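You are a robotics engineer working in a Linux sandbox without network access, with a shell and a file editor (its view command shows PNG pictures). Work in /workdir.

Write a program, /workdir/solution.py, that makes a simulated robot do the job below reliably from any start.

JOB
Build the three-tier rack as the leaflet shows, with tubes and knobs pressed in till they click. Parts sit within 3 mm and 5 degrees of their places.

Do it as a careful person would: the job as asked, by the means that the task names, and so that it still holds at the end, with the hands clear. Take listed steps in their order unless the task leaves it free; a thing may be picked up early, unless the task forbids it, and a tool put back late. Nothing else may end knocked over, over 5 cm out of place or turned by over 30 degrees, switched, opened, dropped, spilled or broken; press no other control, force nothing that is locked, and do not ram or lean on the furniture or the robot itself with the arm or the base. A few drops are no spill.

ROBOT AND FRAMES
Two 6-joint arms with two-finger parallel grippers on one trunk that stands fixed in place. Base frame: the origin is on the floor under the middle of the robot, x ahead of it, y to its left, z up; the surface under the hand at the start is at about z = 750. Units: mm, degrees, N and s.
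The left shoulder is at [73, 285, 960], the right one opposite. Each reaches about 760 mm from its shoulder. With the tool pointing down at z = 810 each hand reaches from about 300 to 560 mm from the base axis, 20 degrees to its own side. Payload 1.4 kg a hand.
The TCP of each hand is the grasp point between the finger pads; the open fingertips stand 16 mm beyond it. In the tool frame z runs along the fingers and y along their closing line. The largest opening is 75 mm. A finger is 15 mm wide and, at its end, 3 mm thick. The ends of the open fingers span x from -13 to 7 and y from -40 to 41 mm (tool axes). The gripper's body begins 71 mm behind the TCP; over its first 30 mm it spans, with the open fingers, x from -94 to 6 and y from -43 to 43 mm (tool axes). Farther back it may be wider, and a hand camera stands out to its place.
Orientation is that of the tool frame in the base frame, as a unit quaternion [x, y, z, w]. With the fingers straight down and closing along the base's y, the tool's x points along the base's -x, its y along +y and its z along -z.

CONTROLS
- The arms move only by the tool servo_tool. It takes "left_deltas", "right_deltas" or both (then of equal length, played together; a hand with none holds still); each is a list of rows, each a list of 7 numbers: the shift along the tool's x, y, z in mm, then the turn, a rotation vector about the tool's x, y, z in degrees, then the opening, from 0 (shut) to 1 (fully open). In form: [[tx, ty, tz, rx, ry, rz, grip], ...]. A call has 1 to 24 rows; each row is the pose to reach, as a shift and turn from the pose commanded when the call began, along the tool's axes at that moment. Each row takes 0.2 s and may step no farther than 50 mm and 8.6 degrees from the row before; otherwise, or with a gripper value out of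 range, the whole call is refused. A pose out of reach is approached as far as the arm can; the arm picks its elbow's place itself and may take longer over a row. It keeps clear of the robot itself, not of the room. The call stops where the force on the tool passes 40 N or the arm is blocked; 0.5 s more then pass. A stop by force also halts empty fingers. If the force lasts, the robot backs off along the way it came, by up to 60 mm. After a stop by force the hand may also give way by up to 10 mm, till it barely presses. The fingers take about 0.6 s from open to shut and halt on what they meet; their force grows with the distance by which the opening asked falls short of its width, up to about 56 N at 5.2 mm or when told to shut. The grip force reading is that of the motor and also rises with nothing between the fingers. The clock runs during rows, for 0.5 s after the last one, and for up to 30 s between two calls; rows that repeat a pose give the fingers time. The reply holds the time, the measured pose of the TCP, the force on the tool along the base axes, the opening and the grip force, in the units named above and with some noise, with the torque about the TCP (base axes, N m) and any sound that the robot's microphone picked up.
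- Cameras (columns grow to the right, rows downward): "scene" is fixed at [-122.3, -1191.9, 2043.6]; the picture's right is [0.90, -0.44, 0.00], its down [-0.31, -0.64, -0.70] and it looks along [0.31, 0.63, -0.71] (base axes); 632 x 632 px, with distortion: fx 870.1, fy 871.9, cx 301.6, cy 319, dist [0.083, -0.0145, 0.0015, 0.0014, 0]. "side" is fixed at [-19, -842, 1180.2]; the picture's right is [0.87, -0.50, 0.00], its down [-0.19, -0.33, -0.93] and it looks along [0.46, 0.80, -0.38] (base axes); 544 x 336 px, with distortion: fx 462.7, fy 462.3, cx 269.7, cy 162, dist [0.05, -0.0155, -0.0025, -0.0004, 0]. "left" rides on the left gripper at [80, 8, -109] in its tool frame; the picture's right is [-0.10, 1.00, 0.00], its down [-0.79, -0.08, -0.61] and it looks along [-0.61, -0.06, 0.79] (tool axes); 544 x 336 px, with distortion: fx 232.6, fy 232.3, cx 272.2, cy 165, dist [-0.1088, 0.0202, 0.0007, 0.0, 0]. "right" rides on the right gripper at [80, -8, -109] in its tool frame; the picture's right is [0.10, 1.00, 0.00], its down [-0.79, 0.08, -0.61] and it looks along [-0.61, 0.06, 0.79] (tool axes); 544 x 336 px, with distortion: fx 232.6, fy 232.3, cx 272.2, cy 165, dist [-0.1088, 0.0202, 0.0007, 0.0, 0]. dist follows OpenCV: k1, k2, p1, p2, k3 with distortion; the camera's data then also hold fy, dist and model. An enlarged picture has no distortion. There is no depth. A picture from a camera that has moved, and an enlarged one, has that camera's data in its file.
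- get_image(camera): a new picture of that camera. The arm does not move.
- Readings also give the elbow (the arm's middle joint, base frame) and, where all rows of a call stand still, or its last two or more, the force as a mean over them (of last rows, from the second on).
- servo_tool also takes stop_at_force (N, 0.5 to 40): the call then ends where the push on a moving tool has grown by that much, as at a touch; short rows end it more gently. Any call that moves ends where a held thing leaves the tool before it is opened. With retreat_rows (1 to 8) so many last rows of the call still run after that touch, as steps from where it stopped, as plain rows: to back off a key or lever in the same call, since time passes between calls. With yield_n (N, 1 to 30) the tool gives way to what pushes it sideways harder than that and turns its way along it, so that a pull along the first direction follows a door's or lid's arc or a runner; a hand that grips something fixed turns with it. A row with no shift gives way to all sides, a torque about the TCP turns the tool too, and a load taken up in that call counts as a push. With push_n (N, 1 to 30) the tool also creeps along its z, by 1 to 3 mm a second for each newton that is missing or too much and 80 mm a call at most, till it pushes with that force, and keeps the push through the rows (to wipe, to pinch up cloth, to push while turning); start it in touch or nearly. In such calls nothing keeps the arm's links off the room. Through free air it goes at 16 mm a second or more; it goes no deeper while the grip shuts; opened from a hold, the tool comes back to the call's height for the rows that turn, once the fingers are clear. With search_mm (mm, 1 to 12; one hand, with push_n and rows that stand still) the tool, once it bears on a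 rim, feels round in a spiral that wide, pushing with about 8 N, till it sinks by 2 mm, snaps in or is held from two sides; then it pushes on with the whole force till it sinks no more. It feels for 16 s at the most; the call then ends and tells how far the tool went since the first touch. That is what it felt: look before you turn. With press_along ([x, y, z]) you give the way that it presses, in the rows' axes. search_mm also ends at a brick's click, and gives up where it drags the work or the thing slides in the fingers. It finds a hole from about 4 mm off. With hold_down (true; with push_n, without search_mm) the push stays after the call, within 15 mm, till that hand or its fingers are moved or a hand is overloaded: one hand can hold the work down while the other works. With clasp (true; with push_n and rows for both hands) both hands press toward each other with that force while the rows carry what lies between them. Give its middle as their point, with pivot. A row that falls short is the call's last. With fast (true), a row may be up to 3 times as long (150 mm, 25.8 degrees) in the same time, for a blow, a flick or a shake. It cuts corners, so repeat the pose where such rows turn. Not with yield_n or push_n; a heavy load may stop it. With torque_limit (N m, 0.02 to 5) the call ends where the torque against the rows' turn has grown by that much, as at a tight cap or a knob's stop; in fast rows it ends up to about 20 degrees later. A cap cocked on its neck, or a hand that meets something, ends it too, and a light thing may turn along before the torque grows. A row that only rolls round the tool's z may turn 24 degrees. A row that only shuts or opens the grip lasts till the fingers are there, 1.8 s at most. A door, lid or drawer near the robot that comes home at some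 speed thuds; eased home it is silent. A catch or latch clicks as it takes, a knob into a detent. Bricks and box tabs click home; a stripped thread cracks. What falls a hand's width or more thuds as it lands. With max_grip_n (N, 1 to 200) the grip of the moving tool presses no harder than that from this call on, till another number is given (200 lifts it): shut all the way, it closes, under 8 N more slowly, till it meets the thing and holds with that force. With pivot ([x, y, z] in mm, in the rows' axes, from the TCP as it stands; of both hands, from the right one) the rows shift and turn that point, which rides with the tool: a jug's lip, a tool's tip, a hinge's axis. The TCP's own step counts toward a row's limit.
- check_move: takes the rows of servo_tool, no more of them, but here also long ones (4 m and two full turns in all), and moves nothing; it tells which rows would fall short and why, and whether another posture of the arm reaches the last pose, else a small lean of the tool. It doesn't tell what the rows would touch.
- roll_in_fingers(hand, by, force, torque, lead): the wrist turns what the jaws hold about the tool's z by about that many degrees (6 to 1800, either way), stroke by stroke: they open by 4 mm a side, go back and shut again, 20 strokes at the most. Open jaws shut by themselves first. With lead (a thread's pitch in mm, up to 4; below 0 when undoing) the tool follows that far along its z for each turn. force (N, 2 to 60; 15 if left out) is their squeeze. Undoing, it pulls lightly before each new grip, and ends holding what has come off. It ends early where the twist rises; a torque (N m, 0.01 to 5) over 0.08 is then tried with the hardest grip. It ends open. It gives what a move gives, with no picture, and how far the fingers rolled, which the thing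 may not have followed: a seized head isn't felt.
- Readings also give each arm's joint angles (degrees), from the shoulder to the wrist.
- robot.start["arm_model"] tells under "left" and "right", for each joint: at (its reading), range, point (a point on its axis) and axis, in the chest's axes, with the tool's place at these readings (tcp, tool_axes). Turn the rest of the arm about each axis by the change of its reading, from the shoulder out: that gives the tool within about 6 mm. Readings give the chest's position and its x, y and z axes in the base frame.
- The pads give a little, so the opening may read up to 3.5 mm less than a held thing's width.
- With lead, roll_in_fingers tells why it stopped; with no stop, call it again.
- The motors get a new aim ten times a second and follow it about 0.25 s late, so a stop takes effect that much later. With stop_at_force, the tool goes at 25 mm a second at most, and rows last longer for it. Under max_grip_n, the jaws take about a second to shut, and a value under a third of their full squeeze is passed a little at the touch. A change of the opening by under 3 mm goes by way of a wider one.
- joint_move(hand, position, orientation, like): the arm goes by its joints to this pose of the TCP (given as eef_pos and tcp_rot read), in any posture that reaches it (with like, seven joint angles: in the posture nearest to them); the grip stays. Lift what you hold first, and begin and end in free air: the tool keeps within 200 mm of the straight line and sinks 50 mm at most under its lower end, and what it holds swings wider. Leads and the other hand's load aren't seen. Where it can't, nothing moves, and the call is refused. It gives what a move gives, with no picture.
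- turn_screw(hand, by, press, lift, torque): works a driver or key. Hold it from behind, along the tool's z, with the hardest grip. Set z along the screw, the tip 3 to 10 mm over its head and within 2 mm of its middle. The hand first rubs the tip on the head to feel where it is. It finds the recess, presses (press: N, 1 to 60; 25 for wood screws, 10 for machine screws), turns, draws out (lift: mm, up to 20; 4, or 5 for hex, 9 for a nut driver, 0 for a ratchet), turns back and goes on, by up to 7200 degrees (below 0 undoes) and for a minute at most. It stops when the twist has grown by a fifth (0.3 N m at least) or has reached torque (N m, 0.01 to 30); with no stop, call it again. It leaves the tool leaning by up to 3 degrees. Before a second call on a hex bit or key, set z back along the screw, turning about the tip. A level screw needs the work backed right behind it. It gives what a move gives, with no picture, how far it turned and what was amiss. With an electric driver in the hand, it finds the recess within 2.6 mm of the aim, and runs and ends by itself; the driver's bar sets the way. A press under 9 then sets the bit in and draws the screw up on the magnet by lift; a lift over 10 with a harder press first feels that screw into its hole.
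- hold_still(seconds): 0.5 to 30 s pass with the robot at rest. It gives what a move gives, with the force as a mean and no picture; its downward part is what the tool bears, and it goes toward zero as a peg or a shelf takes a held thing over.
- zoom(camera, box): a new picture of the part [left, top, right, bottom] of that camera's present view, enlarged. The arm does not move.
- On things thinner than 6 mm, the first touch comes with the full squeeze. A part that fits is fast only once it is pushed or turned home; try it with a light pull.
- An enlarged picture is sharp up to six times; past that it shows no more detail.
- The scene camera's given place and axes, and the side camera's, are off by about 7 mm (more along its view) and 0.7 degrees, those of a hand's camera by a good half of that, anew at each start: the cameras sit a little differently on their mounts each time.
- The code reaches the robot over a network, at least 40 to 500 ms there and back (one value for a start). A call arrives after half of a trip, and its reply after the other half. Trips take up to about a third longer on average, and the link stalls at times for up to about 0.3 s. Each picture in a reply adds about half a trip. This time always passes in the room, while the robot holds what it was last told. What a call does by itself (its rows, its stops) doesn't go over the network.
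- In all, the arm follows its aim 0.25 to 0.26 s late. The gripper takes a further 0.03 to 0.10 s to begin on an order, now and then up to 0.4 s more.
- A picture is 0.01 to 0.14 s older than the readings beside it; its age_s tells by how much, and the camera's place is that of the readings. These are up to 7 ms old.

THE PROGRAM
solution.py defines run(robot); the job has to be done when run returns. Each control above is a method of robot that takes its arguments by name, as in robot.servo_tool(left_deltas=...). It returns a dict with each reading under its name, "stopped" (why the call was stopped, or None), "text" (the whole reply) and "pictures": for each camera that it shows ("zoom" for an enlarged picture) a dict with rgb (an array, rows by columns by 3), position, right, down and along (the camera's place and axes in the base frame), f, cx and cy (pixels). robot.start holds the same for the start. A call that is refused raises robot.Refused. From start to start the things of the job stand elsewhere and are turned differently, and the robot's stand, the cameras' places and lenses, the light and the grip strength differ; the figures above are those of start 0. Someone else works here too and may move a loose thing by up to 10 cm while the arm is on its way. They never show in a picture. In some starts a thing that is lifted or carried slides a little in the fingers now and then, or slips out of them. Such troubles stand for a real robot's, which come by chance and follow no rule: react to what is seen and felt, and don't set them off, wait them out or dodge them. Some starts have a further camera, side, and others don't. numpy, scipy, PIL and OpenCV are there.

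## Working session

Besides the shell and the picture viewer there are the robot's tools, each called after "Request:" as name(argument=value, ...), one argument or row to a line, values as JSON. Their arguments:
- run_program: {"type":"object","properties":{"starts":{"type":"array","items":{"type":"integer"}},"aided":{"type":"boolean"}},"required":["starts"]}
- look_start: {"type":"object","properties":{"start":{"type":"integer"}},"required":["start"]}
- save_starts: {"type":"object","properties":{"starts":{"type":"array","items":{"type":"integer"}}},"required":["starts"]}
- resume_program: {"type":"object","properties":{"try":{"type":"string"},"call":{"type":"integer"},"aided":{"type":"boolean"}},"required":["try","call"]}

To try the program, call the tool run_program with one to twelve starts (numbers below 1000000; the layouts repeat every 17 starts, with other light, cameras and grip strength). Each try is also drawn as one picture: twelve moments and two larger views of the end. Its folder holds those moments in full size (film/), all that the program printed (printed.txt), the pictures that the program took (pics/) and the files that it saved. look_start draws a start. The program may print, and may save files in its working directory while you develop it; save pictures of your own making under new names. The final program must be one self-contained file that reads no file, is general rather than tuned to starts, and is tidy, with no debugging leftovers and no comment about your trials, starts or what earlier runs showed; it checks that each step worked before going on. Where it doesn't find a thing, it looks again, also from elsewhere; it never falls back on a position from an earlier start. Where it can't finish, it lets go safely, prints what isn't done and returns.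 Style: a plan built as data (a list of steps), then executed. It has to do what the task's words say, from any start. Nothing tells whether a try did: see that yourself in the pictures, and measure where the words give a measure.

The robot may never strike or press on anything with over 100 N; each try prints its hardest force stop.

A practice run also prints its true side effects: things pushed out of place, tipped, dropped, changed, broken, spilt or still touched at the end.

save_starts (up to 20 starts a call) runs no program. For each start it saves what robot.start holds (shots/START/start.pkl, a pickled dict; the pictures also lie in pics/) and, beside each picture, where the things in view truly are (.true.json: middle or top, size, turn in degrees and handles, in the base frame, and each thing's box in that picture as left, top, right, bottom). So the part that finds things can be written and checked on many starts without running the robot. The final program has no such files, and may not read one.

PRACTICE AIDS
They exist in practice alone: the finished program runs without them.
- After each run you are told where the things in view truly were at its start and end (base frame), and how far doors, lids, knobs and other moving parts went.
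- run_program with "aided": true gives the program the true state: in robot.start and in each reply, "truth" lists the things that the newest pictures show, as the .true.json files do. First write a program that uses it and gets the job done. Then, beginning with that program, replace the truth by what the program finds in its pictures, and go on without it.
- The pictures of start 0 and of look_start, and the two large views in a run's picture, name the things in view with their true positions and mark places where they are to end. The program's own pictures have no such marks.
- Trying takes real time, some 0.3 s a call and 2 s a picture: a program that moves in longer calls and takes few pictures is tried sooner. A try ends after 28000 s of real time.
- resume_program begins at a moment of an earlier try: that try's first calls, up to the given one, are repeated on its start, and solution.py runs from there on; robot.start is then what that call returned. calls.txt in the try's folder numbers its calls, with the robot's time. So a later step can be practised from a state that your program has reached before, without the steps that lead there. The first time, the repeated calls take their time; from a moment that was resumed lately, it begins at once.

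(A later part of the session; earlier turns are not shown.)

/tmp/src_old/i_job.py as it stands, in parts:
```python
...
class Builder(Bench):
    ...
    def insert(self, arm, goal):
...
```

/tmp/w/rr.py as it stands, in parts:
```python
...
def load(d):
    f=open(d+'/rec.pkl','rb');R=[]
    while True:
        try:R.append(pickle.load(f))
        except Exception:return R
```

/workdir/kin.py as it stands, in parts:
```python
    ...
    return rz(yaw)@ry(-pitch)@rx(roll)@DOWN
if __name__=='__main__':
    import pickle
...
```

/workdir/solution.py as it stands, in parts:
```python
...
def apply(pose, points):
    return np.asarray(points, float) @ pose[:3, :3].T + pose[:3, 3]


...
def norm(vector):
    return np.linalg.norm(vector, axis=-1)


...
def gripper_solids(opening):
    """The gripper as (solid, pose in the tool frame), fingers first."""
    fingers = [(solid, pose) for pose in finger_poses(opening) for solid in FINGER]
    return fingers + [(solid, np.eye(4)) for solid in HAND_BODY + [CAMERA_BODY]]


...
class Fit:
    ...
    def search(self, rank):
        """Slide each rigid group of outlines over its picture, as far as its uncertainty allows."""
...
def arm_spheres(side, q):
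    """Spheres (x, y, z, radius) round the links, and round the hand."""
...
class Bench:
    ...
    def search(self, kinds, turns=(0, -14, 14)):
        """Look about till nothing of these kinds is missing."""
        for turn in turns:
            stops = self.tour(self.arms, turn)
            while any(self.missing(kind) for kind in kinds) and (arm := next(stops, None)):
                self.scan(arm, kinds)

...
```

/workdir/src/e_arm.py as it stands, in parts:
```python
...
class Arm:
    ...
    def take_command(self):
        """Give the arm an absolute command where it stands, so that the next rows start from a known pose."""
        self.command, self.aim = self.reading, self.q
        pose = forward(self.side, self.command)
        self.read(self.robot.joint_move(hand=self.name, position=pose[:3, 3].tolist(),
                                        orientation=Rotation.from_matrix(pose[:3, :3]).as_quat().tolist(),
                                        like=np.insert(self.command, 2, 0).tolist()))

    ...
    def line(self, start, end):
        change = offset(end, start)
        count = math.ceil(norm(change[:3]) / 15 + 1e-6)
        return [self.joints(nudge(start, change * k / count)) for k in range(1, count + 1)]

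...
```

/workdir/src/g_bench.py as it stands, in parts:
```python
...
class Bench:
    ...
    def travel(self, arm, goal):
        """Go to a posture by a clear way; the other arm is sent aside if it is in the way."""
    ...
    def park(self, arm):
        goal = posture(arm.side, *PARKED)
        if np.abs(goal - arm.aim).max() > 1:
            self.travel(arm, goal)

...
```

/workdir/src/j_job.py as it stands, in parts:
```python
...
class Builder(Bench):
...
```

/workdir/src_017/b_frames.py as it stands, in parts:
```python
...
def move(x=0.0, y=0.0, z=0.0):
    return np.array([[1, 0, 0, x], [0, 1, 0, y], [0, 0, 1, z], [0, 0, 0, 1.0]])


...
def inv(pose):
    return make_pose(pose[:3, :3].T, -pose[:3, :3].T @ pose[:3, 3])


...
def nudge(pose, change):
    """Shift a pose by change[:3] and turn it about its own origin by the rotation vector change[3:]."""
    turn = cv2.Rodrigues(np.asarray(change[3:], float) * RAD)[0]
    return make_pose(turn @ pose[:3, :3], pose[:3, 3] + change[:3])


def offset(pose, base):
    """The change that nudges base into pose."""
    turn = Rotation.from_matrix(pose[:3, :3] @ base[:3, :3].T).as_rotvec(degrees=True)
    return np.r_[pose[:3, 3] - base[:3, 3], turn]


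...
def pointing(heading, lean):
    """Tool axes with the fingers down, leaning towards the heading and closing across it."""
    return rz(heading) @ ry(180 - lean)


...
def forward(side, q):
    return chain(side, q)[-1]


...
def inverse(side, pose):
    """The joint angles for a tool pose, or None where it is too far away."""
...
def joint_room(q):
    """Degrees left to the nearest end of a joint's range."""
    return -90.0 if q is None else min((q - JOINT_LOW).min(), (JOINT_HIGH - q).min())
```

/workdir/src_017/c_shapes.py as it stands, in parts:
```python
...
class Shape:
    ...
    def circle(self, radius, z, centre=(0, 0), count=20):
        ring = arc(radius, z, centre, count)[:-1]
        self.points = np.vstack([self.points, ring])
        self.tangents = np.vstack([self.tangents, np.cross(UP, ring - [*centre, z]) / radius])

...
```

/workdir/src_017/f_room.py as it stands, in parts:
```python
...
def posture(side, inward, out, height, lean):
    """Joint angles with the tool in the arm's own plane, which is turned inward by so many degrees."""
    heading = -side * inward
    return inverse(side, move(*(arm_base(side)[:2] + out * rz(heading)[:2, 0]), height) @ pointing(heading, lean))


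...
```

```bash
cd /workdir; cat > x2.py <<'E'
def exp(R):
    import pickle
    b=Builder(R);b.park(b.arms[0]);arm=b.arms[1]
    b.travel(arm,posture(-1,25,380,1000,20));arm.take_command()
    base=inv(forward(-1,arm.command));rng=np.random.default_rng(0);out=[]
    while len(out)<900:
        end=move(*rng.uniform((120,-330,780),(300,260,1120 if rng.random()<.4 else 840)))@pointing(rng.uniform(-60,170),rng.uniform(-10,50))
        start=move(*rng.uniform((110,-50,0),(200,20,60)))@end
        qs=[inverse(-1,nudge(start,offset(end,start)*s)) for s in np.linspace(0,1,6)]
        if min(joint_room(q) for q in qs)<1:continue
        rows=[[*offset(base@p,np.eye(4)).tolist(),0.3] for p in (start,end)]
        try:t=R.check_move(right_deltas=rows)['text']
        except R.Refused as e:t='REFUSED '+str(e)
        out.append((start,end,t))
    pickle.dump(out,open('probe.pkl','wb'))
E
printf "stop=99\nexp='/workdir/x2.py'\n" > dev.cfg
```

```text
(no output)
```

Request:
run_program(
  starts=[0],
)

```text
start 0: the program ran to its end; ended at 75 s after 905 calls; force stops 0; side effects: none; picture: runs/019_start0/film.png
truly, at the start (base frame, mm): green bottom tray middle [500.0, -53.0, 773.0], turned -179.0 degrees; pink middle tray middle [564.0, 156.0, 777.0], turned -84.0 degrees; cream top tray middle [400.0, 215.0, 777.0], turned -90.0 degrees; hanging cup middle [353.0, 70.0, 774.0], turned -169.0 degrees; hanging cup middle [313.0, -79.0, 774.0], turned 114.0 degrees; tray divider middle [345.0, -280.0, 781.0], turned -90.0 degrees; tray divider middle [345.0, -350.0, 781.0], turned -90.0 degrees; tray divider middle [345.0, -420.0, 781.0], turned -90.0 degrees; rack tube middle [560.0, -266.0, 808.0], turned 90.0 degrees; rack tube middle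 [560.0, -322.0, 808.0], turned 90.0 degrees; rack tube middle [560.0, -378.0, 808.0], turned 90.0 degrees; rack tube middle [560.0, -434.0, 808.0], turned 90.0 degrees; rack tube middle [505.0, -266.0, 808.0], turned 90.0 degrees; rack tube middle [505.0, -322.0, 808.0], turned 90.0 degrees; rack tube middle [505.0, -378.0, 808.0], turned 90.0 degrees; rack tube middle [505.0, -434.0, 808.0], turned 90.0 degrees
truly, at the end (base frame, mm): green bottom tray middle [500.0, -53.0, 773.0], turned -179.0 degrees; pink middle tray middle [564.0, 156.0, 777.0], turned -84.0 degrees; cream top tray middle [400.0, 215.0, 777.0], turned -90.0 degrees; hanging cup middle [353.0, 70.0, 774.0], turned -169.0 degrees; hanging cup middle [313.0, -79.0, 774.0], turned 114.0 degrees; tray divider middle [345.0, -280.0, 781.0], turned -90.0 degrees; tray divider middle [345.0, -350.0, 781.0], turned -90.0 degrees; tray divider middle [345.0, -420.0, 781.0], turned -90.0 degrees; rack tube middle [560.0, -266.0, 808.0], turned 90.0 degrees; rack tube middle [560.0, -322.0, 808.0], turned 90.0 degrees; rack tube middle [560.0, -378.0, 808.0], turned 90.0 degrees; rack tube middle [560.0, -434.0, 808.0], turned 90.0 degrees; rack tube middle [505.0, -266.0, 808.0], turned 90.0 degrees; rack tube middle [505.0, -322.0, 808.0], turned 90.0 degrees; rack tube middle [505.0, -378.0, 808.0], turned 90.0 degrees; rack tube middle [505.0, -434.0, 808.0], turned 90.0 degrees
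```

```bash
cd /tmp/w; printf "stop=99\n" > /workdir/dev.cfg; python3 - <<'E'
import pickle,re,collections
o=pickle.load(open('/workdir/runs/019_start0/probe.pkl','rb'))
c=collections.Counter(re.sub(r'[\d.]+ (mm|degrees)',r'N \1',t) for _,_,t in o)
for t,n in c.most_common(14):print(n,t[:260])
E
```

```text
464 every row is in reach
295 right hand would fall short: row 2 (row 2: the arm would meet the robot's body; short by N mm and N degrees; no clear posture reaches the last pose from here)
5 right hand would fall short: row 1, 2 (row 1: the arm would meet the robot's body; short by N mm and N degrees; no clear posture reaches the last pose from here)
4 right hand would fall short: row 2 (row 2: the arm would meet the robot's body; short by N mm and N degrees; no clear posture reaches the last pose from here; it does with the tool turned by [-9.0, 12.0, 0.0] degrees about the base axes)
2 right hand would fall short: row 2 (row 2: the arm would meet the robot's body; short by N mm and N degrees; no clear posture reaches the last pose from here; it does with the tool turned by [-12.0, 9.0, -1.0] degrees about the base axes)
2 right hand would fall short: row 2 (row 2: the arm would meet the robot's body; short by N mm and N degrees; no clear posture reaches the last pose from here; it does with the tool turned by [-4.0, 15.0, 0.0] degrees about the base axes)
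2 right hand would fall short: row 2 (row 2: the arm would meet the robot's body; short by N mm and N degrees; no clear posture reaches the last pose from here; it does with the tool turned by [-10.0, 12.0, 0.0] degrees about the base axes)
2 right hand would fall short: row 2 (row 2: the arm would meet the robot's body; short by N mm and N degrees; no clear posture reaches the last pose from here; it does with the tool turned by [-2.0, 15.0, 0.0] degrees about the base axes)
2 right hand would fall short: row 2 (row 2: the arm would meet the robot's body; short by N mm and N degrees; no clear posture reaches the last pose from here; it does with the tool turned by [0.0, 30.0, 0.0] degrees about the base axes)
2 right hand would fall short: row 2 (row 2: the arm would meet the robot's body; short by N mm and N degrees; no clear posture reaches the last pose from here; it does with the tool turned by [-5.0, 13.0, -6.0] degrees about the base axes)
2 right hand would fall short: row 2 (row 2: the arm would meet the robot's body; short by N mm and N degrees; no clear posture reaches the last pose from here; it does with the tool turned by [-10.0, 11.0, 0.0] degrees about the base axes)
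2 right hand would fall short: row 2 (row 2: the arm would meet the robot's body; short by N mm and N degrees; another posture of the arm reaches the last pose)
2 right hand would fall short: row 2 (row 2: the arm would meet the robot's body; short by N mm and N degrees; no clear posture reaches the last pose from here; it does with the tool turned by [5.0, 14.0, 0.0] degrees about the base axes)
2 right hand would fall short: row 2 (row 2: the arm would meet the other arm; short by N mm and N degrees; no clear posture reaches the last pose from here)
```

```bash
cd /tmp/w; cat > body.py <<'E'
import pickle,re,sys;sys.path.insert(0,'/workdir')
from solution import *
o=pickle.load(open('/workdir/runs/019_start0/probe.pkl','rb'))
hit,free=[],[]
for s,e,t in o:
    if 'every row' in t:free.append(e)
    elif t.startswith("right hand would fall short: row 2 (row 2: the arm would meet the robot's body"):
        d=float(re.search(r'short by ([\d.]+)',t)[1]);v=(s-e)[:3,3];hit.append(move(*v/norm(v)*d)@e)
def pts(T):
    q=inverse(-1,T);l,h=arm_spheres(-1,q)
    return apply(T,np.vstack([apply(p,s.skin) for s,p in gripper_solids(22)])),l
if __name__=='__main__':
  print(len(hit),len(free))
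  import matplotlib;matplotlib.use('Agg');import matplotlib.pyplot as plt
  f,a=plt.subplots(2,2,figsize=(13,10))
  for S,c in((free,'g'),(hit,'r')):
    P=np.array([(lambda p:p[p[:,0].argmin()])(pts(T)[0]) for T in S])
    a[0,0].plot(P[:,1],P[:,0],c+'.');a[0,1].plot(P[:,0],P[:,2],c+'.')
    P=np.array([(lambda p:p[norm(p[:,:2]).argmin()])(pts(T)[0]) for T in S])
    a[1,0].plot(P[:,1],P[:,0],c+'.');a[1,1].plot(norm(P[:,:2]),P[:,2],c+'.')
  plt.tight_layout();plt.savefig('o.png',dpi=80)
E
python3 body.py
```

```text
428 464Traceback (most recent call last):
  File "/tmp/w/body.py", line 14, in <module>
    import matplotlib;matplotlib.use('Agg');import matplotlib.pyplot as plt
    ^^^^^^^^^^^^^^^^^
ModuleNotFoundError: No module named 'matplotlib'
```

```bash
cd /tmp/w; cat > b2.py <<'E'
from body import *
im=np.full((800,1200,3),255,np.uint8)
for S,c in((free,(0,160,0)),(hit,(0,0,255))):
    for T in S:
        p=pts(T)[0];a=p[p[:,0].argmin()]
        cv2.circle(im,(int(400+a[1]),int(380-a[0]*1.2)),2,c,-1)
        cv2.circle(im,(int(850+a[0]),int(800-(a[2]-750)*1.5)),2,c,-1)
        a=p[norm(p[:,:2]).argmin()]
        cv2.circle(im,(int(400+a[1]),int(780-a[0]*1.2)),2,c,-1)
for y0 in (380,780):
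    for x in (0,100,200):cv2.line(im,(0,int(y0-x*1.2)),(780,int(y0-x*1.2)),(200,200,200))
for y in range(-300,301,100):cv2.line(im,(400+y,0),(400+y,800),(200,200,200))
for z in range(800,1300,100):cv2.line(im,(820,int(800-(z-750)*1.5)),(1200,int(800-(z-750)*1.5)),(200,200,200))
for x in (0,100,200):cv2.line(im,(850+x,0),(850+x,800),(200,200,200))
cv2.imwrite('o.png',im)
E
python3 b2.py
```

```text
(no output)
```

View /tmp/w/o.png

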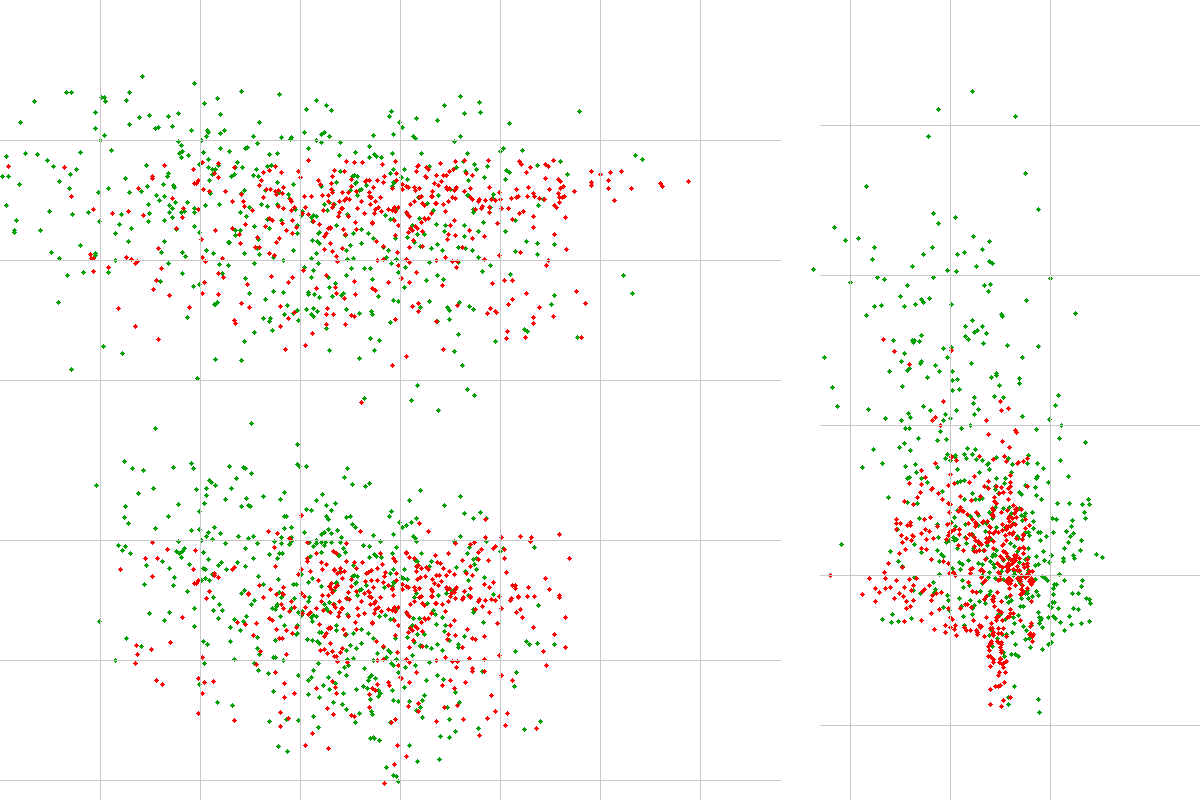

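```bash
cd /tmp/w; cat > b3.py <<'E'
from body import *
H=np.array(hit);F=np.array(free)
def dist(p,T,K):
    C=p[:4*K].reshape(K,4);b=p[4*K:]
    W=np.einsum('nij,kj->nki',T[:,:3,:3],C[:,:3])+T[:,None,:3,3]
    d=np.stack([W[...,0]-b[0],np.abs(W[...,1])-b[1],W[...,2]-b[2]],-1)
    return (norm(np.maximum(d,0))+np.minimum(d.max(-1),0)-C[:,3]).min(1)
rng=np.random.default_rng(0)
for K in (1,2,3,4):
    best=None
    for t in range(8):
        p0=np.r_[np.c_[rng.uniform(-60,10,K),np.zeros(K),np.linspace(-150,0,K) if K>1 else [-80],np.full(K,70)].ravel(),rng.uniform(40,110),rng.uniform(150,330),rng.uniform(850,960)]
        r=least_squares(lambda p:np.r_[dist(p,H,K),np.minimum(dist(p,F,K),0),(p-p0)*1e-3],p0,loss='soft_l1',f_scale=2)
        if best is None or r.cost<best.cost:best=r
    d=dist(best.x,H,K);f=dist(best.x,F,K)
    print(K,round(best.cost),best.x[:4*K].reshape(K,4).round(0).tolist(),best.x[4*K:],np.percentile(d,[0,2,10,50,90,98,100]),np.sort(f)[:4])
E
python3 b3.py
```

```text
1 9781 [[-40.0, -7.0, -135.0, 62.0]] [ 186.6  382.5  916.2] [-40.4 -25.8 -13.2   1.5  23.2  58.5 147.9] [-30.3 -27.8 -24.7 -24.2]
2 5571 [[94.0, -7.0, -125.0, 25.0], [-28.0, 3.0, -64.0, 83.0]] [ 147.7  341.1  849.4] [-27.7 -17.6  -7.3   0.1  11.7  61.4 136. ] [-25.2 -24.7 -22.9 -22.1]
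3 3957 [[83.0, -10.0, -119.0, -24.0], [-39.0, -2.0, -92.0, 28.0], [-5.0, 19.0, -5.0, -12.0]] [ 206.6  353.6  897.3] [-25.5 -13.2  -6.5   0.2   7.3  38.6 119.2] [-15.4 -14.7 -13.9 -13.6]
4 3513 [[79.0, -10.0, -123.0, -16.0], [-40.0, 6.0, -94.0, 30.0], [-6.0, 27.0, -10.0, -10.0], [-25.0, -33.0, -9.0, 3.0]] [ 198.6  372.2  895.6] [-19.5 -10.1  -5.9   0.1   6.4  39.5 122.8] [-12.5 -11.1 -10.2  -8.1]
```

```bash
cd /tmp/w; cat > b2.py <<'E'
from body import *
P=np.vstack([pts(T)[0] for T in free+hit])
im=np.full((700,1300,3),255,np.uint8)
def plot(U,V,u0,v0):
    u=(u0+U).astype(int);v=(v0-V).astype(int);k=(u>=0)&(u<1300)&(v>=0)&(v<700);im[v[k],u[k]]=0
for i,(a,b) in enumerate(((-420,-260),(-260,-120),(-120,0),(0,250))):
    k=(P[:,1]>a)&(P[:,1]<b)&(P[:,0]<260)&(P[:,2]<1080)&(P[:,0]>-40);plot(P[k,0],P[k,2]-750,50+320*i,340)
    for x in (0,100,200):cv2.line(im,(50+320*i+x,0),(50+320*i+x,345),(0,0,255))
for z in (800,900,1000):cv2.line(im,(0,340-z+750),(1300,340-z+750),(0,0,255))
k=(P[:,2]<850)&(P[:,0]<300);plot(P[k,1],P[k,0],450,690)
for x in (100,200):cv2.line(im,(0,690-x),(800,690-x),(0,0,255))
for y in range(-400,301,100):cv2.line(im,(450+y,380),(450+y,700),(0,0,255))
cv2.imwrite('o.png',im)
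E
python3 b2.py
```

```text
(no output)
```

View /tmp/w/o.png

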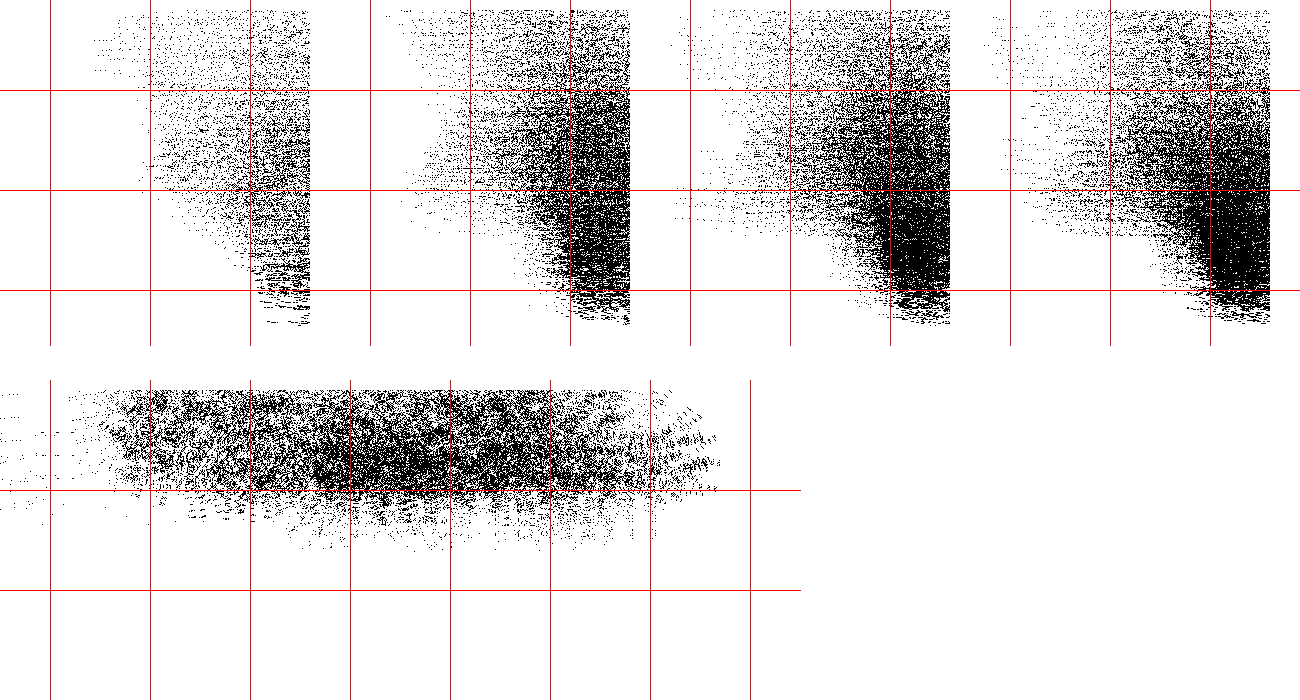

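```bash
cd /tmp/w; cat > b3.py <<'E'
from body import *
G=[apply(p,s.skin) for s,p in gripper_solids(22)]
def W(S):return [np.array([apply(T,g) for T in S]) for g in G]
H,F=W(hit),W(free)
def dist(p,Ws):
    return np.array([norm(np.maximum(w[...,::2]-p[:2],0)).min(1)-r for w,r in zip(Ws,[p[2],p[3],p[2],p[3],p[4],p[5],p[6],p[7]])])
r=least_squares(lambda p:np.r_[dist(p,H).min(0),np.minimum(dist(p,F).min(0),0)],np.r_[110,830,[30]*6],loss='soft_l1',f_scale=2)
d=dist(r.x,H);print(r.x,np.percentile(d.min(0),[0,2,10,50,90,95,98,100]),np.sort(dist(r.x,F).min(0))[:4],np.bincount(d.argmin(0)))
for i in np.argsort(-d.min(0))[:12]:print(round(d.min(0)[i]),hit[i][:3,3],inverse(-1,hit[i]))
for x0,z0 in((150,865),(155,870),(160,875),(165,880)):
    g=lambda Ws:np.min([np.maximum(w[...,0]-x0,w[...,2]-z0).min(1) for w in Ws],0)
    print(x0,z0,np.percentile(g(H),[2,10,50,90,95,98]),(g(F)<1.5).mean())
E
python3 b3.py
```

```text
[ 234.8 1011.    -0.2    0.     0.   -13.8   -7.    -0. ] [-0. -0. -0. -0. -0.  0.  0.  0.] [-0. -0. -0. -0.] [   0  377    0    7   21    0    0   23]
0 [ 304.3  110.9  791.8] [  63.6   54.9   66.8   58.   116.9   89.3]
0 [ 322.1   60.   827.2] [  65.1   37.7   94.9   35.2  134.3   72.7]
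0 [304.7 -48.8 804.8] [  50.1   18.1  128.6    9.7  107.7   34.8]
0 [ 323.7    5.8  825.3] [  59.8   22.6  122.7    4.7  126.8   46. ]
0 [316.3 -22.4 807.9] [  54.    24.6  117.8   19.9  117.3   55.2]
0 [ 312.6   97.4  788.9] [  61.8   43.8   89.5   28.7  113.4   50.8]
0 [ 299.6  151.5  790.6] [  64.5   56.1   64.8   46.   109.7   55.5]
0 [ 312.7   87.9  796.4] [  62.6   47.1   81.    45.4  119.8   77.1]
0 [ 309.1    6.6  806.8] [  57.9   31.8  105.5   34.3  120.5   73.8]
0 [ 312.1   42.1  807.5] [  60.9   38.9   93.6   42.2  122.9   80.3]
0 [323.4 -86.8 820.7] [  52.9   14.1  135.7    5.9  131.    55.4]
0 [323.  -79.8 805. ] [  53.8   19.   132.8    7.6  131.7   60.6]
150 865 [-10.3  -5.9  21.9  32.2  34.3  54. ] 0.040948275862068964
155 870 [-15.3 -10.9  16.9  27.2  29.3  49. ] 0.08189655172413793
160 875 [-20.3 -15.9  11.9  22.2  24.3  44. ] 0.10344827586206896
165 880 [-25.3 -20.9   6.9  17.2  19.3  39. ] 0.14655172413793102
```

```bash
cd /tmp/w; cat > b3.py <<'E'
from body import *
G=[apply(p,s.skin) for s,p in gripper_solids(22)]
def W(S):return [np.array([apply(T,g) for T in S]) for g in G]
H,F=W(hit),W(free)
def dist(p,Ws):
    return np.array([norm(np.maximum(w[...,::2]-p[:2],0)).min(1)-r for w,r in zip(Ws,[p[2],p[3],p[2],p[3],p[4],p[5],p[6],p[7]])])
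r=least_squares(lambda p:np.r_[dist(p,H).min(0),np.minimum(dist(p,F).min(0),0)],np.r_[110,830,[30]*6],loss='soft_l1',f_scale=2,bounds=([50,750]+[10]*6,[135,850]+[130]*6))
d=dist(r.x,H);print(r.x,np.percentile(d.min(0),[0,2,10,50,90,95,98,100]),np.sort(dist(r.x,F).min(0))[:4],np.bincount(d.argmin(0)))
for i in np.argsort(-d.min(0))[:14]:print(round(d.min(0)[i]),hit[i][:3,3],inverse(-1,hit[i]))
E
python3 b3.py
```

```text
[ 135.   840.2   52.8   47.2   48.5   25.2   15.1   16.2] [-23.4 -16.5  -9.2   1.1   8.9  11.2  31.7 111.5] [-29.  -26.2 -24.4 -23.7] [ 127   29   41    3  149    0    5   74]
111 [ 269.1 -297.7  951.7] [  8.7 -41.  142.7  41.9 105.3  19.7]
111 [ 214.1 -244.7  997.1] [ 25.  -53.6 135.9  57.7  97.5   8.9]
95 [ 251.5 -335.9  950.2] [ -8.  -38.3 139.5  47.9  95.4   8.9]
69 [ 257.2 -257.3  898.9] [  7.8 -34.9 149.9  34.6  80.5 -15.7]
67 [ 165.9 -266.7  973.1] [ 25.8 -36.6 129.8  85.   80.8 -78.5]
53 [ 244.5 -191.9  885.9] [ 31.3 -24.9 146.7  32.4  92.6   5.4]
48 [ 225.4 -228.5  909.5] [ 23.4 -23.7 138.6  50.4  92.1   7.9]
39 [ 221.2 -312.   903.4] [ -6.2 -19.4 137.4  55.5  91.5  12.9]
37 [ 155.  -282.2  942.7] [  2.5 -37.4 137.3  74.8  93.1  31.1]
27 [ 231.5 -236.2  828.8] [ 20.6  -8.4 148.1  30.5  89.5  -2.8]
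26 [ 224.9 -307.6  808.9] [ -4.   -1.1 148.2  30.4  90.3   6.2]
25 [ 224.8 -270.3  809.6] [  9.9  -4.5 150.7  27.8  90.2   2. ]
24 [ 200.8 -319.5  902.6] [ -50.6  -28.   149.4   70.1   41.5 -105.2]
24 [ 142.1 -178.6  931.3] [ 56.6 -26.  134.7  63.1  89.3  -4.6]
```

```bash
cd /tmp/w; cat > b3.py <<'E'
from body import *
H=np.array([T for T in hit if inverse(-1,T)[2]<140 and inverse(-1,T)[1]>-10 or T[1,3]>-150]);F=np.array(free)
def dist(p,T):
    C=p[:-2].reshape(-1,4);C=np.vstack([C,C*[1,-1,1,1]]) if SYM else C
    W=np.einsum('nij,kj->nki',T[:,:3,:3],C[:,:3])+T[:,None,:3,3]
    return (norm(np.maximum(W[...,::2]-p[-2:],0))-C[:,3])
for SYM,C in ((0,[(85,-8,-120,40),(0,0,0,40),(-44,40,-80,60),(-44,-40,-80,60)]),(0,[(85,-8,-120,40),(0,20,0,40),(0,-20,0,40),(-80,40,-80,40),(-80,-40,-80,40),(0,40,-80,40),(0,-40,-80,40),(-44,0,-160,60)])):
    p0=np.r_[np.ravel(C),130,835.]
    lo=np.full(len(p0),-np.inf);hi=-lo;lo[3:-2:4]=10;hi[-2:]=(140,850)
    r=least_squares(lambda p:np.r_[dist(p,H).min(1),np.minimum(dist(p,F).min(1),0),(p-p0)*.01],p0,loss='soft_l1',f_scale=1,bounds=(lo,hi))
    d=dist(r.x,H);print(r.x[:-2].reshape(-1,4).round(0).tolist(),r.x[-2:],np.percentile(d.min(1),[0,2,10,50,90,95,98,100]),np.sort(dist(r.x,F).min(1))[:4],np.bincount(d.argmin(1)))
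E
python3 b3.py
```

```text
[[100.0, -6.0, -128.0, 27.0], [-11.0, 30.0, -22.0, 52.0], [-42.0, 21.0, -89.0, 89.0], [-32.0, -33.0, -41.0, 71.0]] [ 140.  846.] [-14.4  -8.4  -4.7   0.1   5.2   7.3   9.4  11.5] [-9.5 -8.1 -7.9 -7.6] [  78  139  105   38]
[[100.0, -6.0, -130.0, 26.0], [-13.0, 30.0, -23.0, 51.0], [-19.0, -33.0, -20.0, 55.0], [-64.0, 42.0, -73.0, 58.0], [-80.0, -40.0, -80.0, 40.0], [3.0, 59.0, -54.0, 30.0], [-22.0, -43.0, -55.0, 59.0], [-44.0, -0.0, -160.0, 60.0]] [ 140.   849.5] [-9.4 -5.8 -3.8  0.1  3.4  4.5  5.5 10.5] [-5.5 -4.9 -3.7 -3.3] [  75  123   17   56    0   67   22]
```

```bash
cd /workdir; awk '/STEP 15 /,0' runs/018_start23/log.txt | cut -c1-150 | head -24; grep "part tube" runs/018_start23/log.txt | cut -c1-90; grep bias runs/018_start23/log.txt | tail -1 | cut -c1-300
```

```text
[776 1103s] ======== STEP 15 fill_seat tube 1
[776 1103s] PICK tube at [ 193.7 -165.9  805. ] right cost 1.2 pick [ 192.7 -166.4  824.9] hd 81 lean 12 place [ 233.    40.4  964.9] hd 70 lean 12 se
[777 1108s] travel right [ 189.8 -166.7  891.5] hd 81 lean 13 miss [ 2.9  0.3 -1.6]
[778 1109s] grip right 34 33.4 miss [ 3.2  0.  -1.6 -0.9 -0.2 -0.2]
[779 1109s]   fit701 r0 0.10s s1.7 tube 0.28[0.29/100] [ 199.8 -166.   766.3] col 0.52
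[779 1109s]   fit702 r1 0.08s s2.2 tube 0.32[0.34/100] [ 200.5 -164.3  767.4] col 0.45
[779 1109s]   fit703 r0 0.08s s2.5 tube 0.30[0.32/99] [ 196.3 -149.8  765.2] col 0.43
[779 1109s]   fit704 r0 0.07s s1.9 tube 0.32[0.33/100] [ 202.2 -163.7  762.1] col 0.48
[779 1109s]   fit705 r0 0.07s s1.9 tube 0.26[0.27/99] [ 201.9 -158.3  766. ] col 0.40
[779 1109s]   fit706 r1 0.04s s1.7 tube 0.28[0.29/100] [ 201.9 -169.2  766.2] col 0.48
[779 1109s]   fit707 r0 0.07s s2.5 tube 0.34[0.35/100] [ 196.3 -149.7  765.1] col 0.42
[779 1109s]   fit708 r0 0.05s s1.7 tube 0.26[0.27/100] [ 202.  -166.2  765.2] col 0.41
[779 1109s]   fit709 r2 0.08s s2.1 tube 0.31[0.32/99] [ 196.3 -152.2  765. ] col 0.39
[779 1109s]   fit710 r0 0.07s s2.6 tube 0.38[0.40/99] [ 196.2 -150.5  766.6] col 0.44
[779 1109s]   fit711 r0 0.07s s2.8 tube 0.33[0.34/100] [ 196.6 -154.2  757.9] col 0.43
[781 1109s]   fit713 r0 0.10s s1.5 tube 0.26[0.27/100] [202.9 -68.9 763.4] col 0.96
[782 1109s]   fit715 r0 0.07s s1.4 tube 0.30[0.31/100] [196.2 -43.3 769.5] col 0.77
[782 1109s] TROUBLE Trouble('the tube is not where it was') fill_seat|carry_out|pick|locate
[783 1114s] travel left [ 316.2  264.5  985.3] hd -8 lean 4 miss [ 1.1  1.1 -0.3]
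[785 1114s]   fit728 r0 0.08s s2.1 tube 0.59[0.62/94] [ 244.2  299.7  791.7] col 0.62
[785 1114s] PICK tube at [ 243.9  299.2  828.7] left cost 1.1 pick [ 243.5  299.5  848.6] hd -60 lean 12 place [ 232.8   41.5  964.9] hd -50 lean 12 s
[786 1118s] travel left [ 244.   299.   914.4] hd -60 lean 12 miss [-0.5  0.5 -0.8]
[787 1120s] grip left 34 33.6 miss [-0.5  0.2 -0.8 -0.1  0.5  0.1]
[788 1120s]   fit729 r0 0.06s s1.6 tube 0.04[0.04/87] [ 242.   300.3  788.1] col 0.67
[184 200s] part tube [ 498.  -122.3  809.5] yaw -0.2 tilt 0.5 bottom 759.4
[184 200s] part tube [ 500.1 -177.   807.4] yaw -0.1 tilt 0.5 bottom 757.3
[184 200s] part tube [ 500.6 -232.8  807.1] yaw -0.1 tilt 0.4 bottom 757.0
[184 200s] part tube [ 500.6 -288.8  807.3] yaw -0.1 tilt 0.5 bottom 757.2
[184 200s] part tube [ 552.5 -288.4  808.8] yaw 0.2 tilt 0.7 bottom 758.7
[184 200s] part tube [ 554.8 -233.   808.1] yaw -0.2 tilt 0.9 bottom 758.0
[184 200s] part tube [ 193.7 -165.9  805. ] yaw -0.0 tilt 2.6 bottom 754.9
[184 200s] part tube [ 552.2 -175.   809.4] yaw -0.2 tilt 1.6 bottom 759.3
[35 56s] bias [-0.3, -0.1, 0.3, 0.1, -0.5, 6.3, -0.1, 1.9, -0.2, 0.2, -0.1] [-0.4, 0.2, 0.6, -0.1, 0.2, -0.4, 0.1, -1.9, 0.4, -0.3, -0.4] [ 1.2  1.8  1.6  0.6  1.   1.5  1.8  1.7  1.4  1.7  1.3  1.8] [ 483.9   59.7  796. ]
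```

```bash
cd /workdir; for s in 19 24 32 33; do echo == $s; grep -E "TROUBLE" runs/018_start$s/log.txt | cut -c1-170; done; awk '/STEP 22 /,0' runs/018_start19/log.txt | grep -v " fit\|travel" | cut -c1-200 | head -42
```

```text
== 19
[882 1131s] TROUBLE Trouble('the cup does not sit in its place') fill_seat|carry_out|run|verify
[916 1173s] TROUBLE Trouble('the cup and its seat are not both to be seen') fill_seat|carry_out|run|verify|watch
[958 1229s] TROUBLE Trouble('the cup is not where it was') fill_seat|carry_out|pick|locate
[1115 1477s] TROUBLE Trouble('no cup is to be seen') fill_seat|at_hand
[1193 1598s] TROUBLE Trouble('no cup is to be seen') fill_seat|at_hand
== 24
[212 244s] TROUBLE Trouble('the fingers did not close on the knob') clear_site|carry_out|pick
[217 268s] TROUBLE Trouble('the knob is not where it was') clear_site|carry_out|pick|locate
[703 790s] TROUBLE Trouble('the divider and its seat are not both to be seen') fill_seat|carry_out|run|enter|watch
[1026 1182s] TROUBLE Trouble('the knob is not where it was') fill_seat|carry_out|pick|locate
== 32
[186 366s] TROUBLE Trouble('the divider and its seat are not both to be seen') fill_seat|carry_out|run|enter|watch
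[790 1408s] TROUBLE Trouble('the cup and its seat are not both to be seen') fill_seat|carry_out|run|verify|watch
[797 1427s] TROUBLE Trouble('the cup is not where it was') fill_seat|carry_out|pick|locate
[954 1749s] TROUBLE Trouble('no cup is to be seen') fill_seat|at_hand
== 33
[263 326s] TROUBLE Trouble('the divider and its seat are not both to be seen') fill_seat|carry_out|run|enter|watch
[843 1089s] ======== STEP 22 fill_seat cup 2
[843 1089s] PICK cup at [ 501.9    7.9  778.2] right cost 6.4 pick [515.9 -10.6 796.7] hd 49 lean 37 place [  428.8    11.5  1020. ] hd 61 lean 37 seat
[845 1095s] grip right 20 19.7 miss [-1.3  1.2  0.6  0.2 -0.3  0.4]
[852 1102s] grip right 0 2.1 miss [ 0.9  1.3  1.5 -0.2 -0.3  0.1]
[855 1106s] picked True open 2.1 inhand [-0.1  0.6 -4.6 -0.4 -0.   0.5]
[859 1111s] watch 2 [[-43.7  -0.2  33.3] [-43.6  -0.2  33. ]] rot [ 0.6 -0.4  0.2] miss [ 0.1 -1.4  4.8] inhand [ 0.3 -0.3 -4.8 -0.1  0.3  0. ] aim [ 0.  0.]
[863 1114s] watch 2 [[-24.1  -1.7  13.8] [-24.1  -1.7  13.8]] rot [ 0.1  0.   0.1] miss [-1.1 -1.7  2.3] inhand [ 0.3 -0.3 -4.7 -0.4  0.2 -0.1] aim [ 0.  0.]
[867 1117s] watch 2 [[-25.1  -0.9  14.1] [-24.8  -0.9  14. ]] rot [ 0.2 -0.7  0.5] miss [-1.4 -0.5  2.1] inhand [ 0.3 -0.2 -4.7 -0.3  0.2 -0.1] aim [ 0.  0.]
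[871 1120s] watch 2 [[-23.5   0.3  18.3] [-23.7   0.3  18.5]] rot [-0.4  0.3 -0.3] miss [ 0.6  0.3 -1.8] inhand [ 0.3 -0.3 -4.7 -0.3  0.2  0. ] aim [ 0.  0.]
[874 1124s] watch 2 [[ 0.2 -0.8  5. ] [ 0.2 -0.8  4.9]] rot [ 0.1  0.2  0. ] miss [-1.5 -0.6  0. ] inhand [ 0.2 -1.  -5.1 -0.3  0.1  0.2] aim [ 0.  0.]
[877 1126s] watch 2 [[ 0.9 -2.   1.1] [ 0.9 -2.   1.3]] rot [-0.4  0.  -0. ] miss [-2.2 -0.2 -3. ] inhand [ 0.1 -1.2 -5.2 -0.2  0.   0.4] aim [ 0.  0.]
[879 1130s] grip right 12 11.9 miss [ 0.6 -0.4  1.2  0.   0.1 -0. ]
[882 1131s] watch 2 [[ 0.  -2.5  0.5] [ 0.  -2.5  0.3]] rot [ 0.4 -2.  -0. ] miss [-1.2  1.5  0.5] inhand  aim [ 0.  0.]
[882 1131s] TROUBLE Trouble('the cup does not sit in its place') fill_seat|carry_out|run|verify
[882 1131s] PICK cup at [ 533.9  254.   774.5] left cost 6.8 pick [ 514.4  232.6  793.5] hd -2 lean 30 place [  223.9   105.9  1020.8] hd -29 lean 31 seat
[884 1137s] grip left 20 19.5 miss [-0.3 -1.1 -0.2 -0.1  0.   0. ]
[889 1142s] grip left 0 1.9 miss [-0.1  1.   0.7 -0.1  0.5 -0.1]
[892 1146s] picked True open 1.9 inhand [ 6.2  0.2 -0.6 -0.3 -0.3 -0.1]
[897 1155s] watch 2 [[-43.4  -2.7  34.5] [-43.2  -2.7  34. ]] rot [ 0.8  1.1  0.3] miss [ 1.2  1.   2.9] inhand [ 7.   0.4 -0.9 -0.6 -0.4 -0.2] aim [ 0.  0.]
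[901 1159s] watch 2 [[-25.7  -0.8  18.6] [-26.   -0.8  19. ]] rot [-0.8 -0.7 -0.6] miss [ 1.7  0.4 -2.7] inhand [ 7.6  0.4 -1.3 -0.1 -0.  -0. ] aim [ 0.  0.]
[905 1162s] watch 2 [[-23.8  -0.5  16.4] [-24.   -0.5  16.6]] rot [-0.3 -0.2 -0.3] miss [-0.1  0.1 -0.3] inhand [ 7.8  0.4 -1.4  0.   0.1  0.2] aim [ 0.  0.]
[908 1166s] watch 2 [[-6.4 -0.4  4.3] [-6.5 -0.4  4.2]] rot [ 0.   0.4 -0.2] miss [ 4.3 -3.6  1.2] inhand [ 7.8  0.4 -1.3 -0.1  0.3  0.2] aim [ 0.  0.]
[911 1168s] watch 2 [[-6.5  0.7 -3.1] [-6.6  0.7 -3.2]] rot [ 0.2  0.3 -0.2] miss [ 5.4 -3.9  0.8] inhand [ 7.6  0.4 -1.3  0.   0.2  0.2] aim [ 0.  0.]
[913 1171s] servo_tool STOP None HEARD thud, thud
[913 1171s] grip left 12 12.1 miss [ 0.2 -0.1  0.1 -0.2 -0.   0. ]
[916 1173s] TROUBLE Trouble('the cup and its seat are not both to be seen') fill_seat|carry_out|run|verify|watch
[916 1173s] PICK cup at [  412.9    27.7  1000.7] right cost 10.5 pick [  431.     12.2  1018.3] hd 59 lean 36 place [  429.9     9.5  1019.2] hd 60 lean 37 seat
[918 1185s] grip right 20 20.0 miss [-1.1  0.4  4.7  0.5 -0.5 -0.1]
[923 1190s] grip right 0 2.2 miss [ 0.7 -0.2  0.8 -0.3  0.1 -0.1]
[926 1194s] picked True open 1.9 inhand [-0.1 -1.4 -2.  -1.1  0.1  0.6]
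[930 1198s] watch 2 [[-43.9  -0.3  36.3] [-43.6  -0.3  36.3]] rot [-0.  -0.5  0.6] miss [-1.3 -0.4  2. ] inhand [ 0.3 -2.1 -2.2 -0.6  0.3  0.1] aim [ 0.  0.]
[934 1201s] watch 2 [[-27.2  -0.8  12.8] [-27.2  -0.8  12.6]] rot [ 0.2 -0.7  0.1] miss [-1.3 -1.   2.3] inhand [ 0.3 -2.2 -2.2 -1.   0.3 -0. ] aim [ 0.  0.]
[938 1204s] watch 2 [[-25.   -0.1  16.3] [-25.1  -0.1  16.3]] rot [ 0.1 -0.1 -0.3] miss [-1.1  0.4  0.3] inhand [ 0.3 -2.2 -2.2 -0.9  0.3 -0. ] aim [ 0.  0.]
[942 1207s] watch 2 [[-24.3  -1.5  16. ] [-24.4  -1.5  16.2]] rot [-0.2  0.3 -0. ] miss [-1.2 -1.1 -0.1] inhand [ 0.3 -2.2 -2.2 -0.9  0.3 -0.1] aim [ 0.  0.]
[945 1212s] watch 2 [[ 0.9 -0.8  5.2] [ 0.8 -0.8  5.3]] rot [-0.1  0.  -0.1] miss [-0.6 -0.6 -0. ] inhand [ 0.2 -2.6 -2.5 -0.8  0.3  0.2] aim [ 0.  0.]
[948 1214s] watch 2 [[ 1.1 -1.6  0.5] [ 1.1 -1.6  0.7]] rot [-0.4  0.3  0. ] miss [-1.3 -0.6 -2.3] inhand [ 0.1 -3.  -2.6 -1.   0.1  0.3] aim [ 0.  0.]
[950 1217s] grip right 12 12.0 miss [ 1.4 -0.4  0.1 -0.  -0.1 -0.2]
[953 1219s] watch 2 [[ 0.1 -1.7  0.6] [ 0.  -1.7  0.4]] rot [ 0.4 -2.2 -0. ] miss [-0.   1.3  2.6] inhand  aim [ 0.  0.]
[953 1219s] ======== STEP 23 fill_seat cup 2
[953 1219s] PICK cup at [  252.    115.9  1001.7] right cost 10.5 pick [  230.3   123.6  1020.8] hd 60 lean 31 place [  230.2   122.9  1021. ] hd 60 lean 31 seat
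[956 1229s] grip right 20 20.2 miss [ 0.8 -0.8  4.3  0.3 -0.   0. ]
[958 1229s] TROUBLE Trouble('the cup is not where it was') fill_seat|carry_out|pick|locate
```

```bash
cd /workdir; awk '/STEP 0 /,/STEP 4 /' runs/018_start18/log.txt | grep -v "travel" | cut -c1-175 | sed 's/ r0 0\.[0-9]*s//' | head -60
```

```text
[87 128s] ======== STEP 0 clear_site cup 2
[87 128s] PICK cup at [ 224.4   59.8  765.6] right cost 8.5 pick [ 220.7   37.1  784.4] hd 158 lean 37 place [ 361.4  215.2  792.4] hd 60 lean 37 TABLE
[90 148s] grip right 20 19.8 miss [ 1.4  1.3  1.   0.4 -0.3  0. ]
[91 148s]   fit132 s3.0 cup 0.80[0.81/216] [ 221.6   56.7  747.5] col 0.93
[93 151s]   fit133 s0.6 cup 0.83[0.85/202] [ 222.8   56.   747.8] col 0.86
[94 153s] grip right 0 2.0 miss [ 0.2  0.9  2.   0.1 -0.1 -0.1]
[97 157s]   fit134 s1.3 cup 0.86[0.88/173] [ 224.    53.6  812.1] col 0.87
[97 157s] picked True open 2.0 inhand [ 0.7  2.5 -3.2  0.4  0.1  0. ]
[99 162s]   fit135 s0.7 cup 0.78[0.79/172] [ 380.7  211.8  816.1] col 0.95
[106 173s] grip right 12 11.9 miss [ 0.3 -0.3 -0.8 -0.1  0.  -0.1]
[108 176s]   fit136 s0.9 cup 0.77[0.78/214] [ 387.3  215.1  751.6] col 0.97
[108 176s] ======== STEP 1 clear_site knob 2
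[108 176s] ======== STEP 2 found_rack green tray 0
[108 176s] PICK green tray at [ 437.1  111.   773. ] left cost 1.0 pick [ 451.3  170.2  783.5] hd 15 lean 21 place [ 412.   121.8  783.5] hd -30 lean 21 TABLE
[111 186s] grip left 24 24.7 miss [-1.2  1.   0.7  0.   0.3 -0. ]
[112 186s]   fit137 s1.0 green 0.78[0.79/327] [ 436.8  110.5  795.8] col 0.93
[114 188s]   fit138 s0.6 green 0.77[0.78/301] [ 436.4  110.2  796.3] col 0.88
[115 190s] grip left 0 2.7 miss [-0.2  0.4  0.7 -0.3  0.2 -0. ]
[118 194s]   fit139 s1.2 green 0.83[0.84/247] [ 434.3  110.4  856.2] col 0.85
[118 194s] picked True open 2.7 inhand [ 0.6  0.7 -0.1  0.3 -0.2 -0.2]
[120 198s]   fit140 s0.6 green 0.73[0.74/247] [ 360.8   89.   860.6] col 0.80
[125 206s] grip left 24 23.4 miss [-0.5 -0.7 -0.4 -0.1  0.  -0.1]
[127 209s]   fit141 s0.5 green 0.79[0.80/318] [ 359.8   91.9  797.2] col 0.88
[127 209s] ======== STEP 3 lay_ready cup 2
[127 209s] PICK cup at [ 302.5  615.3  773.2] left cost 11.4 pick [ 321.5  630.4  792.1] hd 103 lean 32 place [ 574.6   43.2  792.9] hd -60 lean 31 TABLE
[130 223s] grip left 20 19.4 miss [ 1.1  1.6  1.1  0.5 -0.3  0.1]
[131 223s]   fit142 s1.6 cup 0.73[0.74/227] [ 299.1  618.4  751.6] col 0.88
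[136 230s]   fit143 s0.8 cup 0.29[0.29/223] [ 298.7  620.4  751.3] col 0.85
[136 230s]   fit144 r1 0.09s s1.8 cup 0.33[0.34/224] [ 298.6  620.2  754.7] col 0.93
[136 230s]   fit145 s2.6 cup 0.34[0.35/214] [ 298.1  619.3  756.6] col 0.93
[136 230s]   fit146 s2.8 cup 0.33[0.34/207] [ 297.4  617.4  756.1] col 0.91
[136 230s]   fit147 s2.0 cup 0.33[0.34/226] [ 298.5  621.5  754.8] col 0.93
[136 230s]   fit148 r1 0.12s s2.7 cup 0.42[0.43/213] [ 296.9  622.9  754.7] col 0.93
[136 230s]   fit149 s2.3 cup 0.25[0.26/214] [ 297.9  616.1  753.4] col 0.81
[136 230s]   fit150 s1.6 cup 0.36[0.36/219] [ 295.3  626.2  753.4] col 0.93
[136 230s]   fit151 r2 0.10s s1.4 cup 0.31[0.32/221] [ 298.3  621.2  755.9] col 0.93
[136 230s]   fit152 s3.1 cup 0.34[0.34/219] [ 293.4  626.2  754.2] col 0.93
[136 230s]   fit153 s1.5 cup 0.32[0.33/216] [ 294.9  622.8  754.7] col 0.90
[137 233s] grip left 0 1.9 miss [-1.8 -4.6 -5.7 -1.4  0.3 -0.1]
[140 237s]   fit154 s2.7 cup 0.40[0.41/212] [ 300.4  600.7  797.4] col 0.85
[140 237s]   fit155 r1 0.07s s2.5 cup 0.40[0.40/212] [ 300.5  600.5  797.5] col 0.85
[140 237s]   fit156 s1.5 cup 0.43[0.44/212] [ 300.6  599.8  797.8] col 0.84
[140 237s]   fit157 s2.8 cup 0.64[0.66/184] [ 302.3  594.7  803.3] col 0.92
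[140 237s]   fit158 s1.0 cup 0.41[0.42/212] [ 300.6  601.   797.3] col 0.86
[140 237s]   fit159 r1 0.09s s1.5 cup 0.41[0.41/212] [ 300.5  600.3  797.6] col 0.85
[140 237s]   fit160 s1.8 cup 0.64[0.66/185] [ 302.3  594.8  803.3] col 0.92
[140 237s] picked True open 1.9 inhand [ 2.6 -1.1  3.3 -0.2 17.6  2.2]
[143 246s]   fit161 s1.8 cup 0.61[0.63/179] [ 582.8   60.2  808.6] col 0.96
[143 246s]   fit162 r1 0.06s s1.6 cup 0.65[0.67/179] [ 582.9   60.2  808.6] col 0.96
[143 246s]   fit163 s0.6 cup 0.64[0.65/183] [ 581.7   61.   808.8] col 0.96
[149 256s] grip left 12 12.0 miss [ 0.2  0.5 -1.3  0.2 -0.   0.1]
[151 259s]   fit164 s1.9 cup 0.74[0.76/197] [ 595.    58.3  753.1] col 0.92
[151 259s] PICK cup at [ 592.2   61.3  777. ] left cost 11.2 pick [ 581.9   39.1  795.8] hd -51 lean 31 place [ 574.6   43.2  792.9] hd -60 lean 31 TABLE
[153 267s] grip left 20 19.6 miss [ 0.2 -1.3  0.3 -0.3 -0.2 -0.1]
[154 267s]   fit165 s1.3 cup 0.75[0.77/225] [ 594.7   55.8  752.2] col 0.92
[159 273s]   fit166 s1.9 cup 0.26[0.27/216] [ 590.9   53.5  753. ] col 0.92
[159 273s]   fit167 r1 0.06s s3.9 cup 0.37[0.37/212] [ 590.7   51.1  753.3] col 0.92
[159 273s]   fit168 s4.3 cup 0.75[0.76/220] [ 592.6   48.3  752.8] col 0.91
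[159 273s]   fit169 s2.7 cup 0.75[0.77/220] [ 592.7   48.4  752.8] col 0.91
[160 277s] picked False open 19.6 inhand 
```

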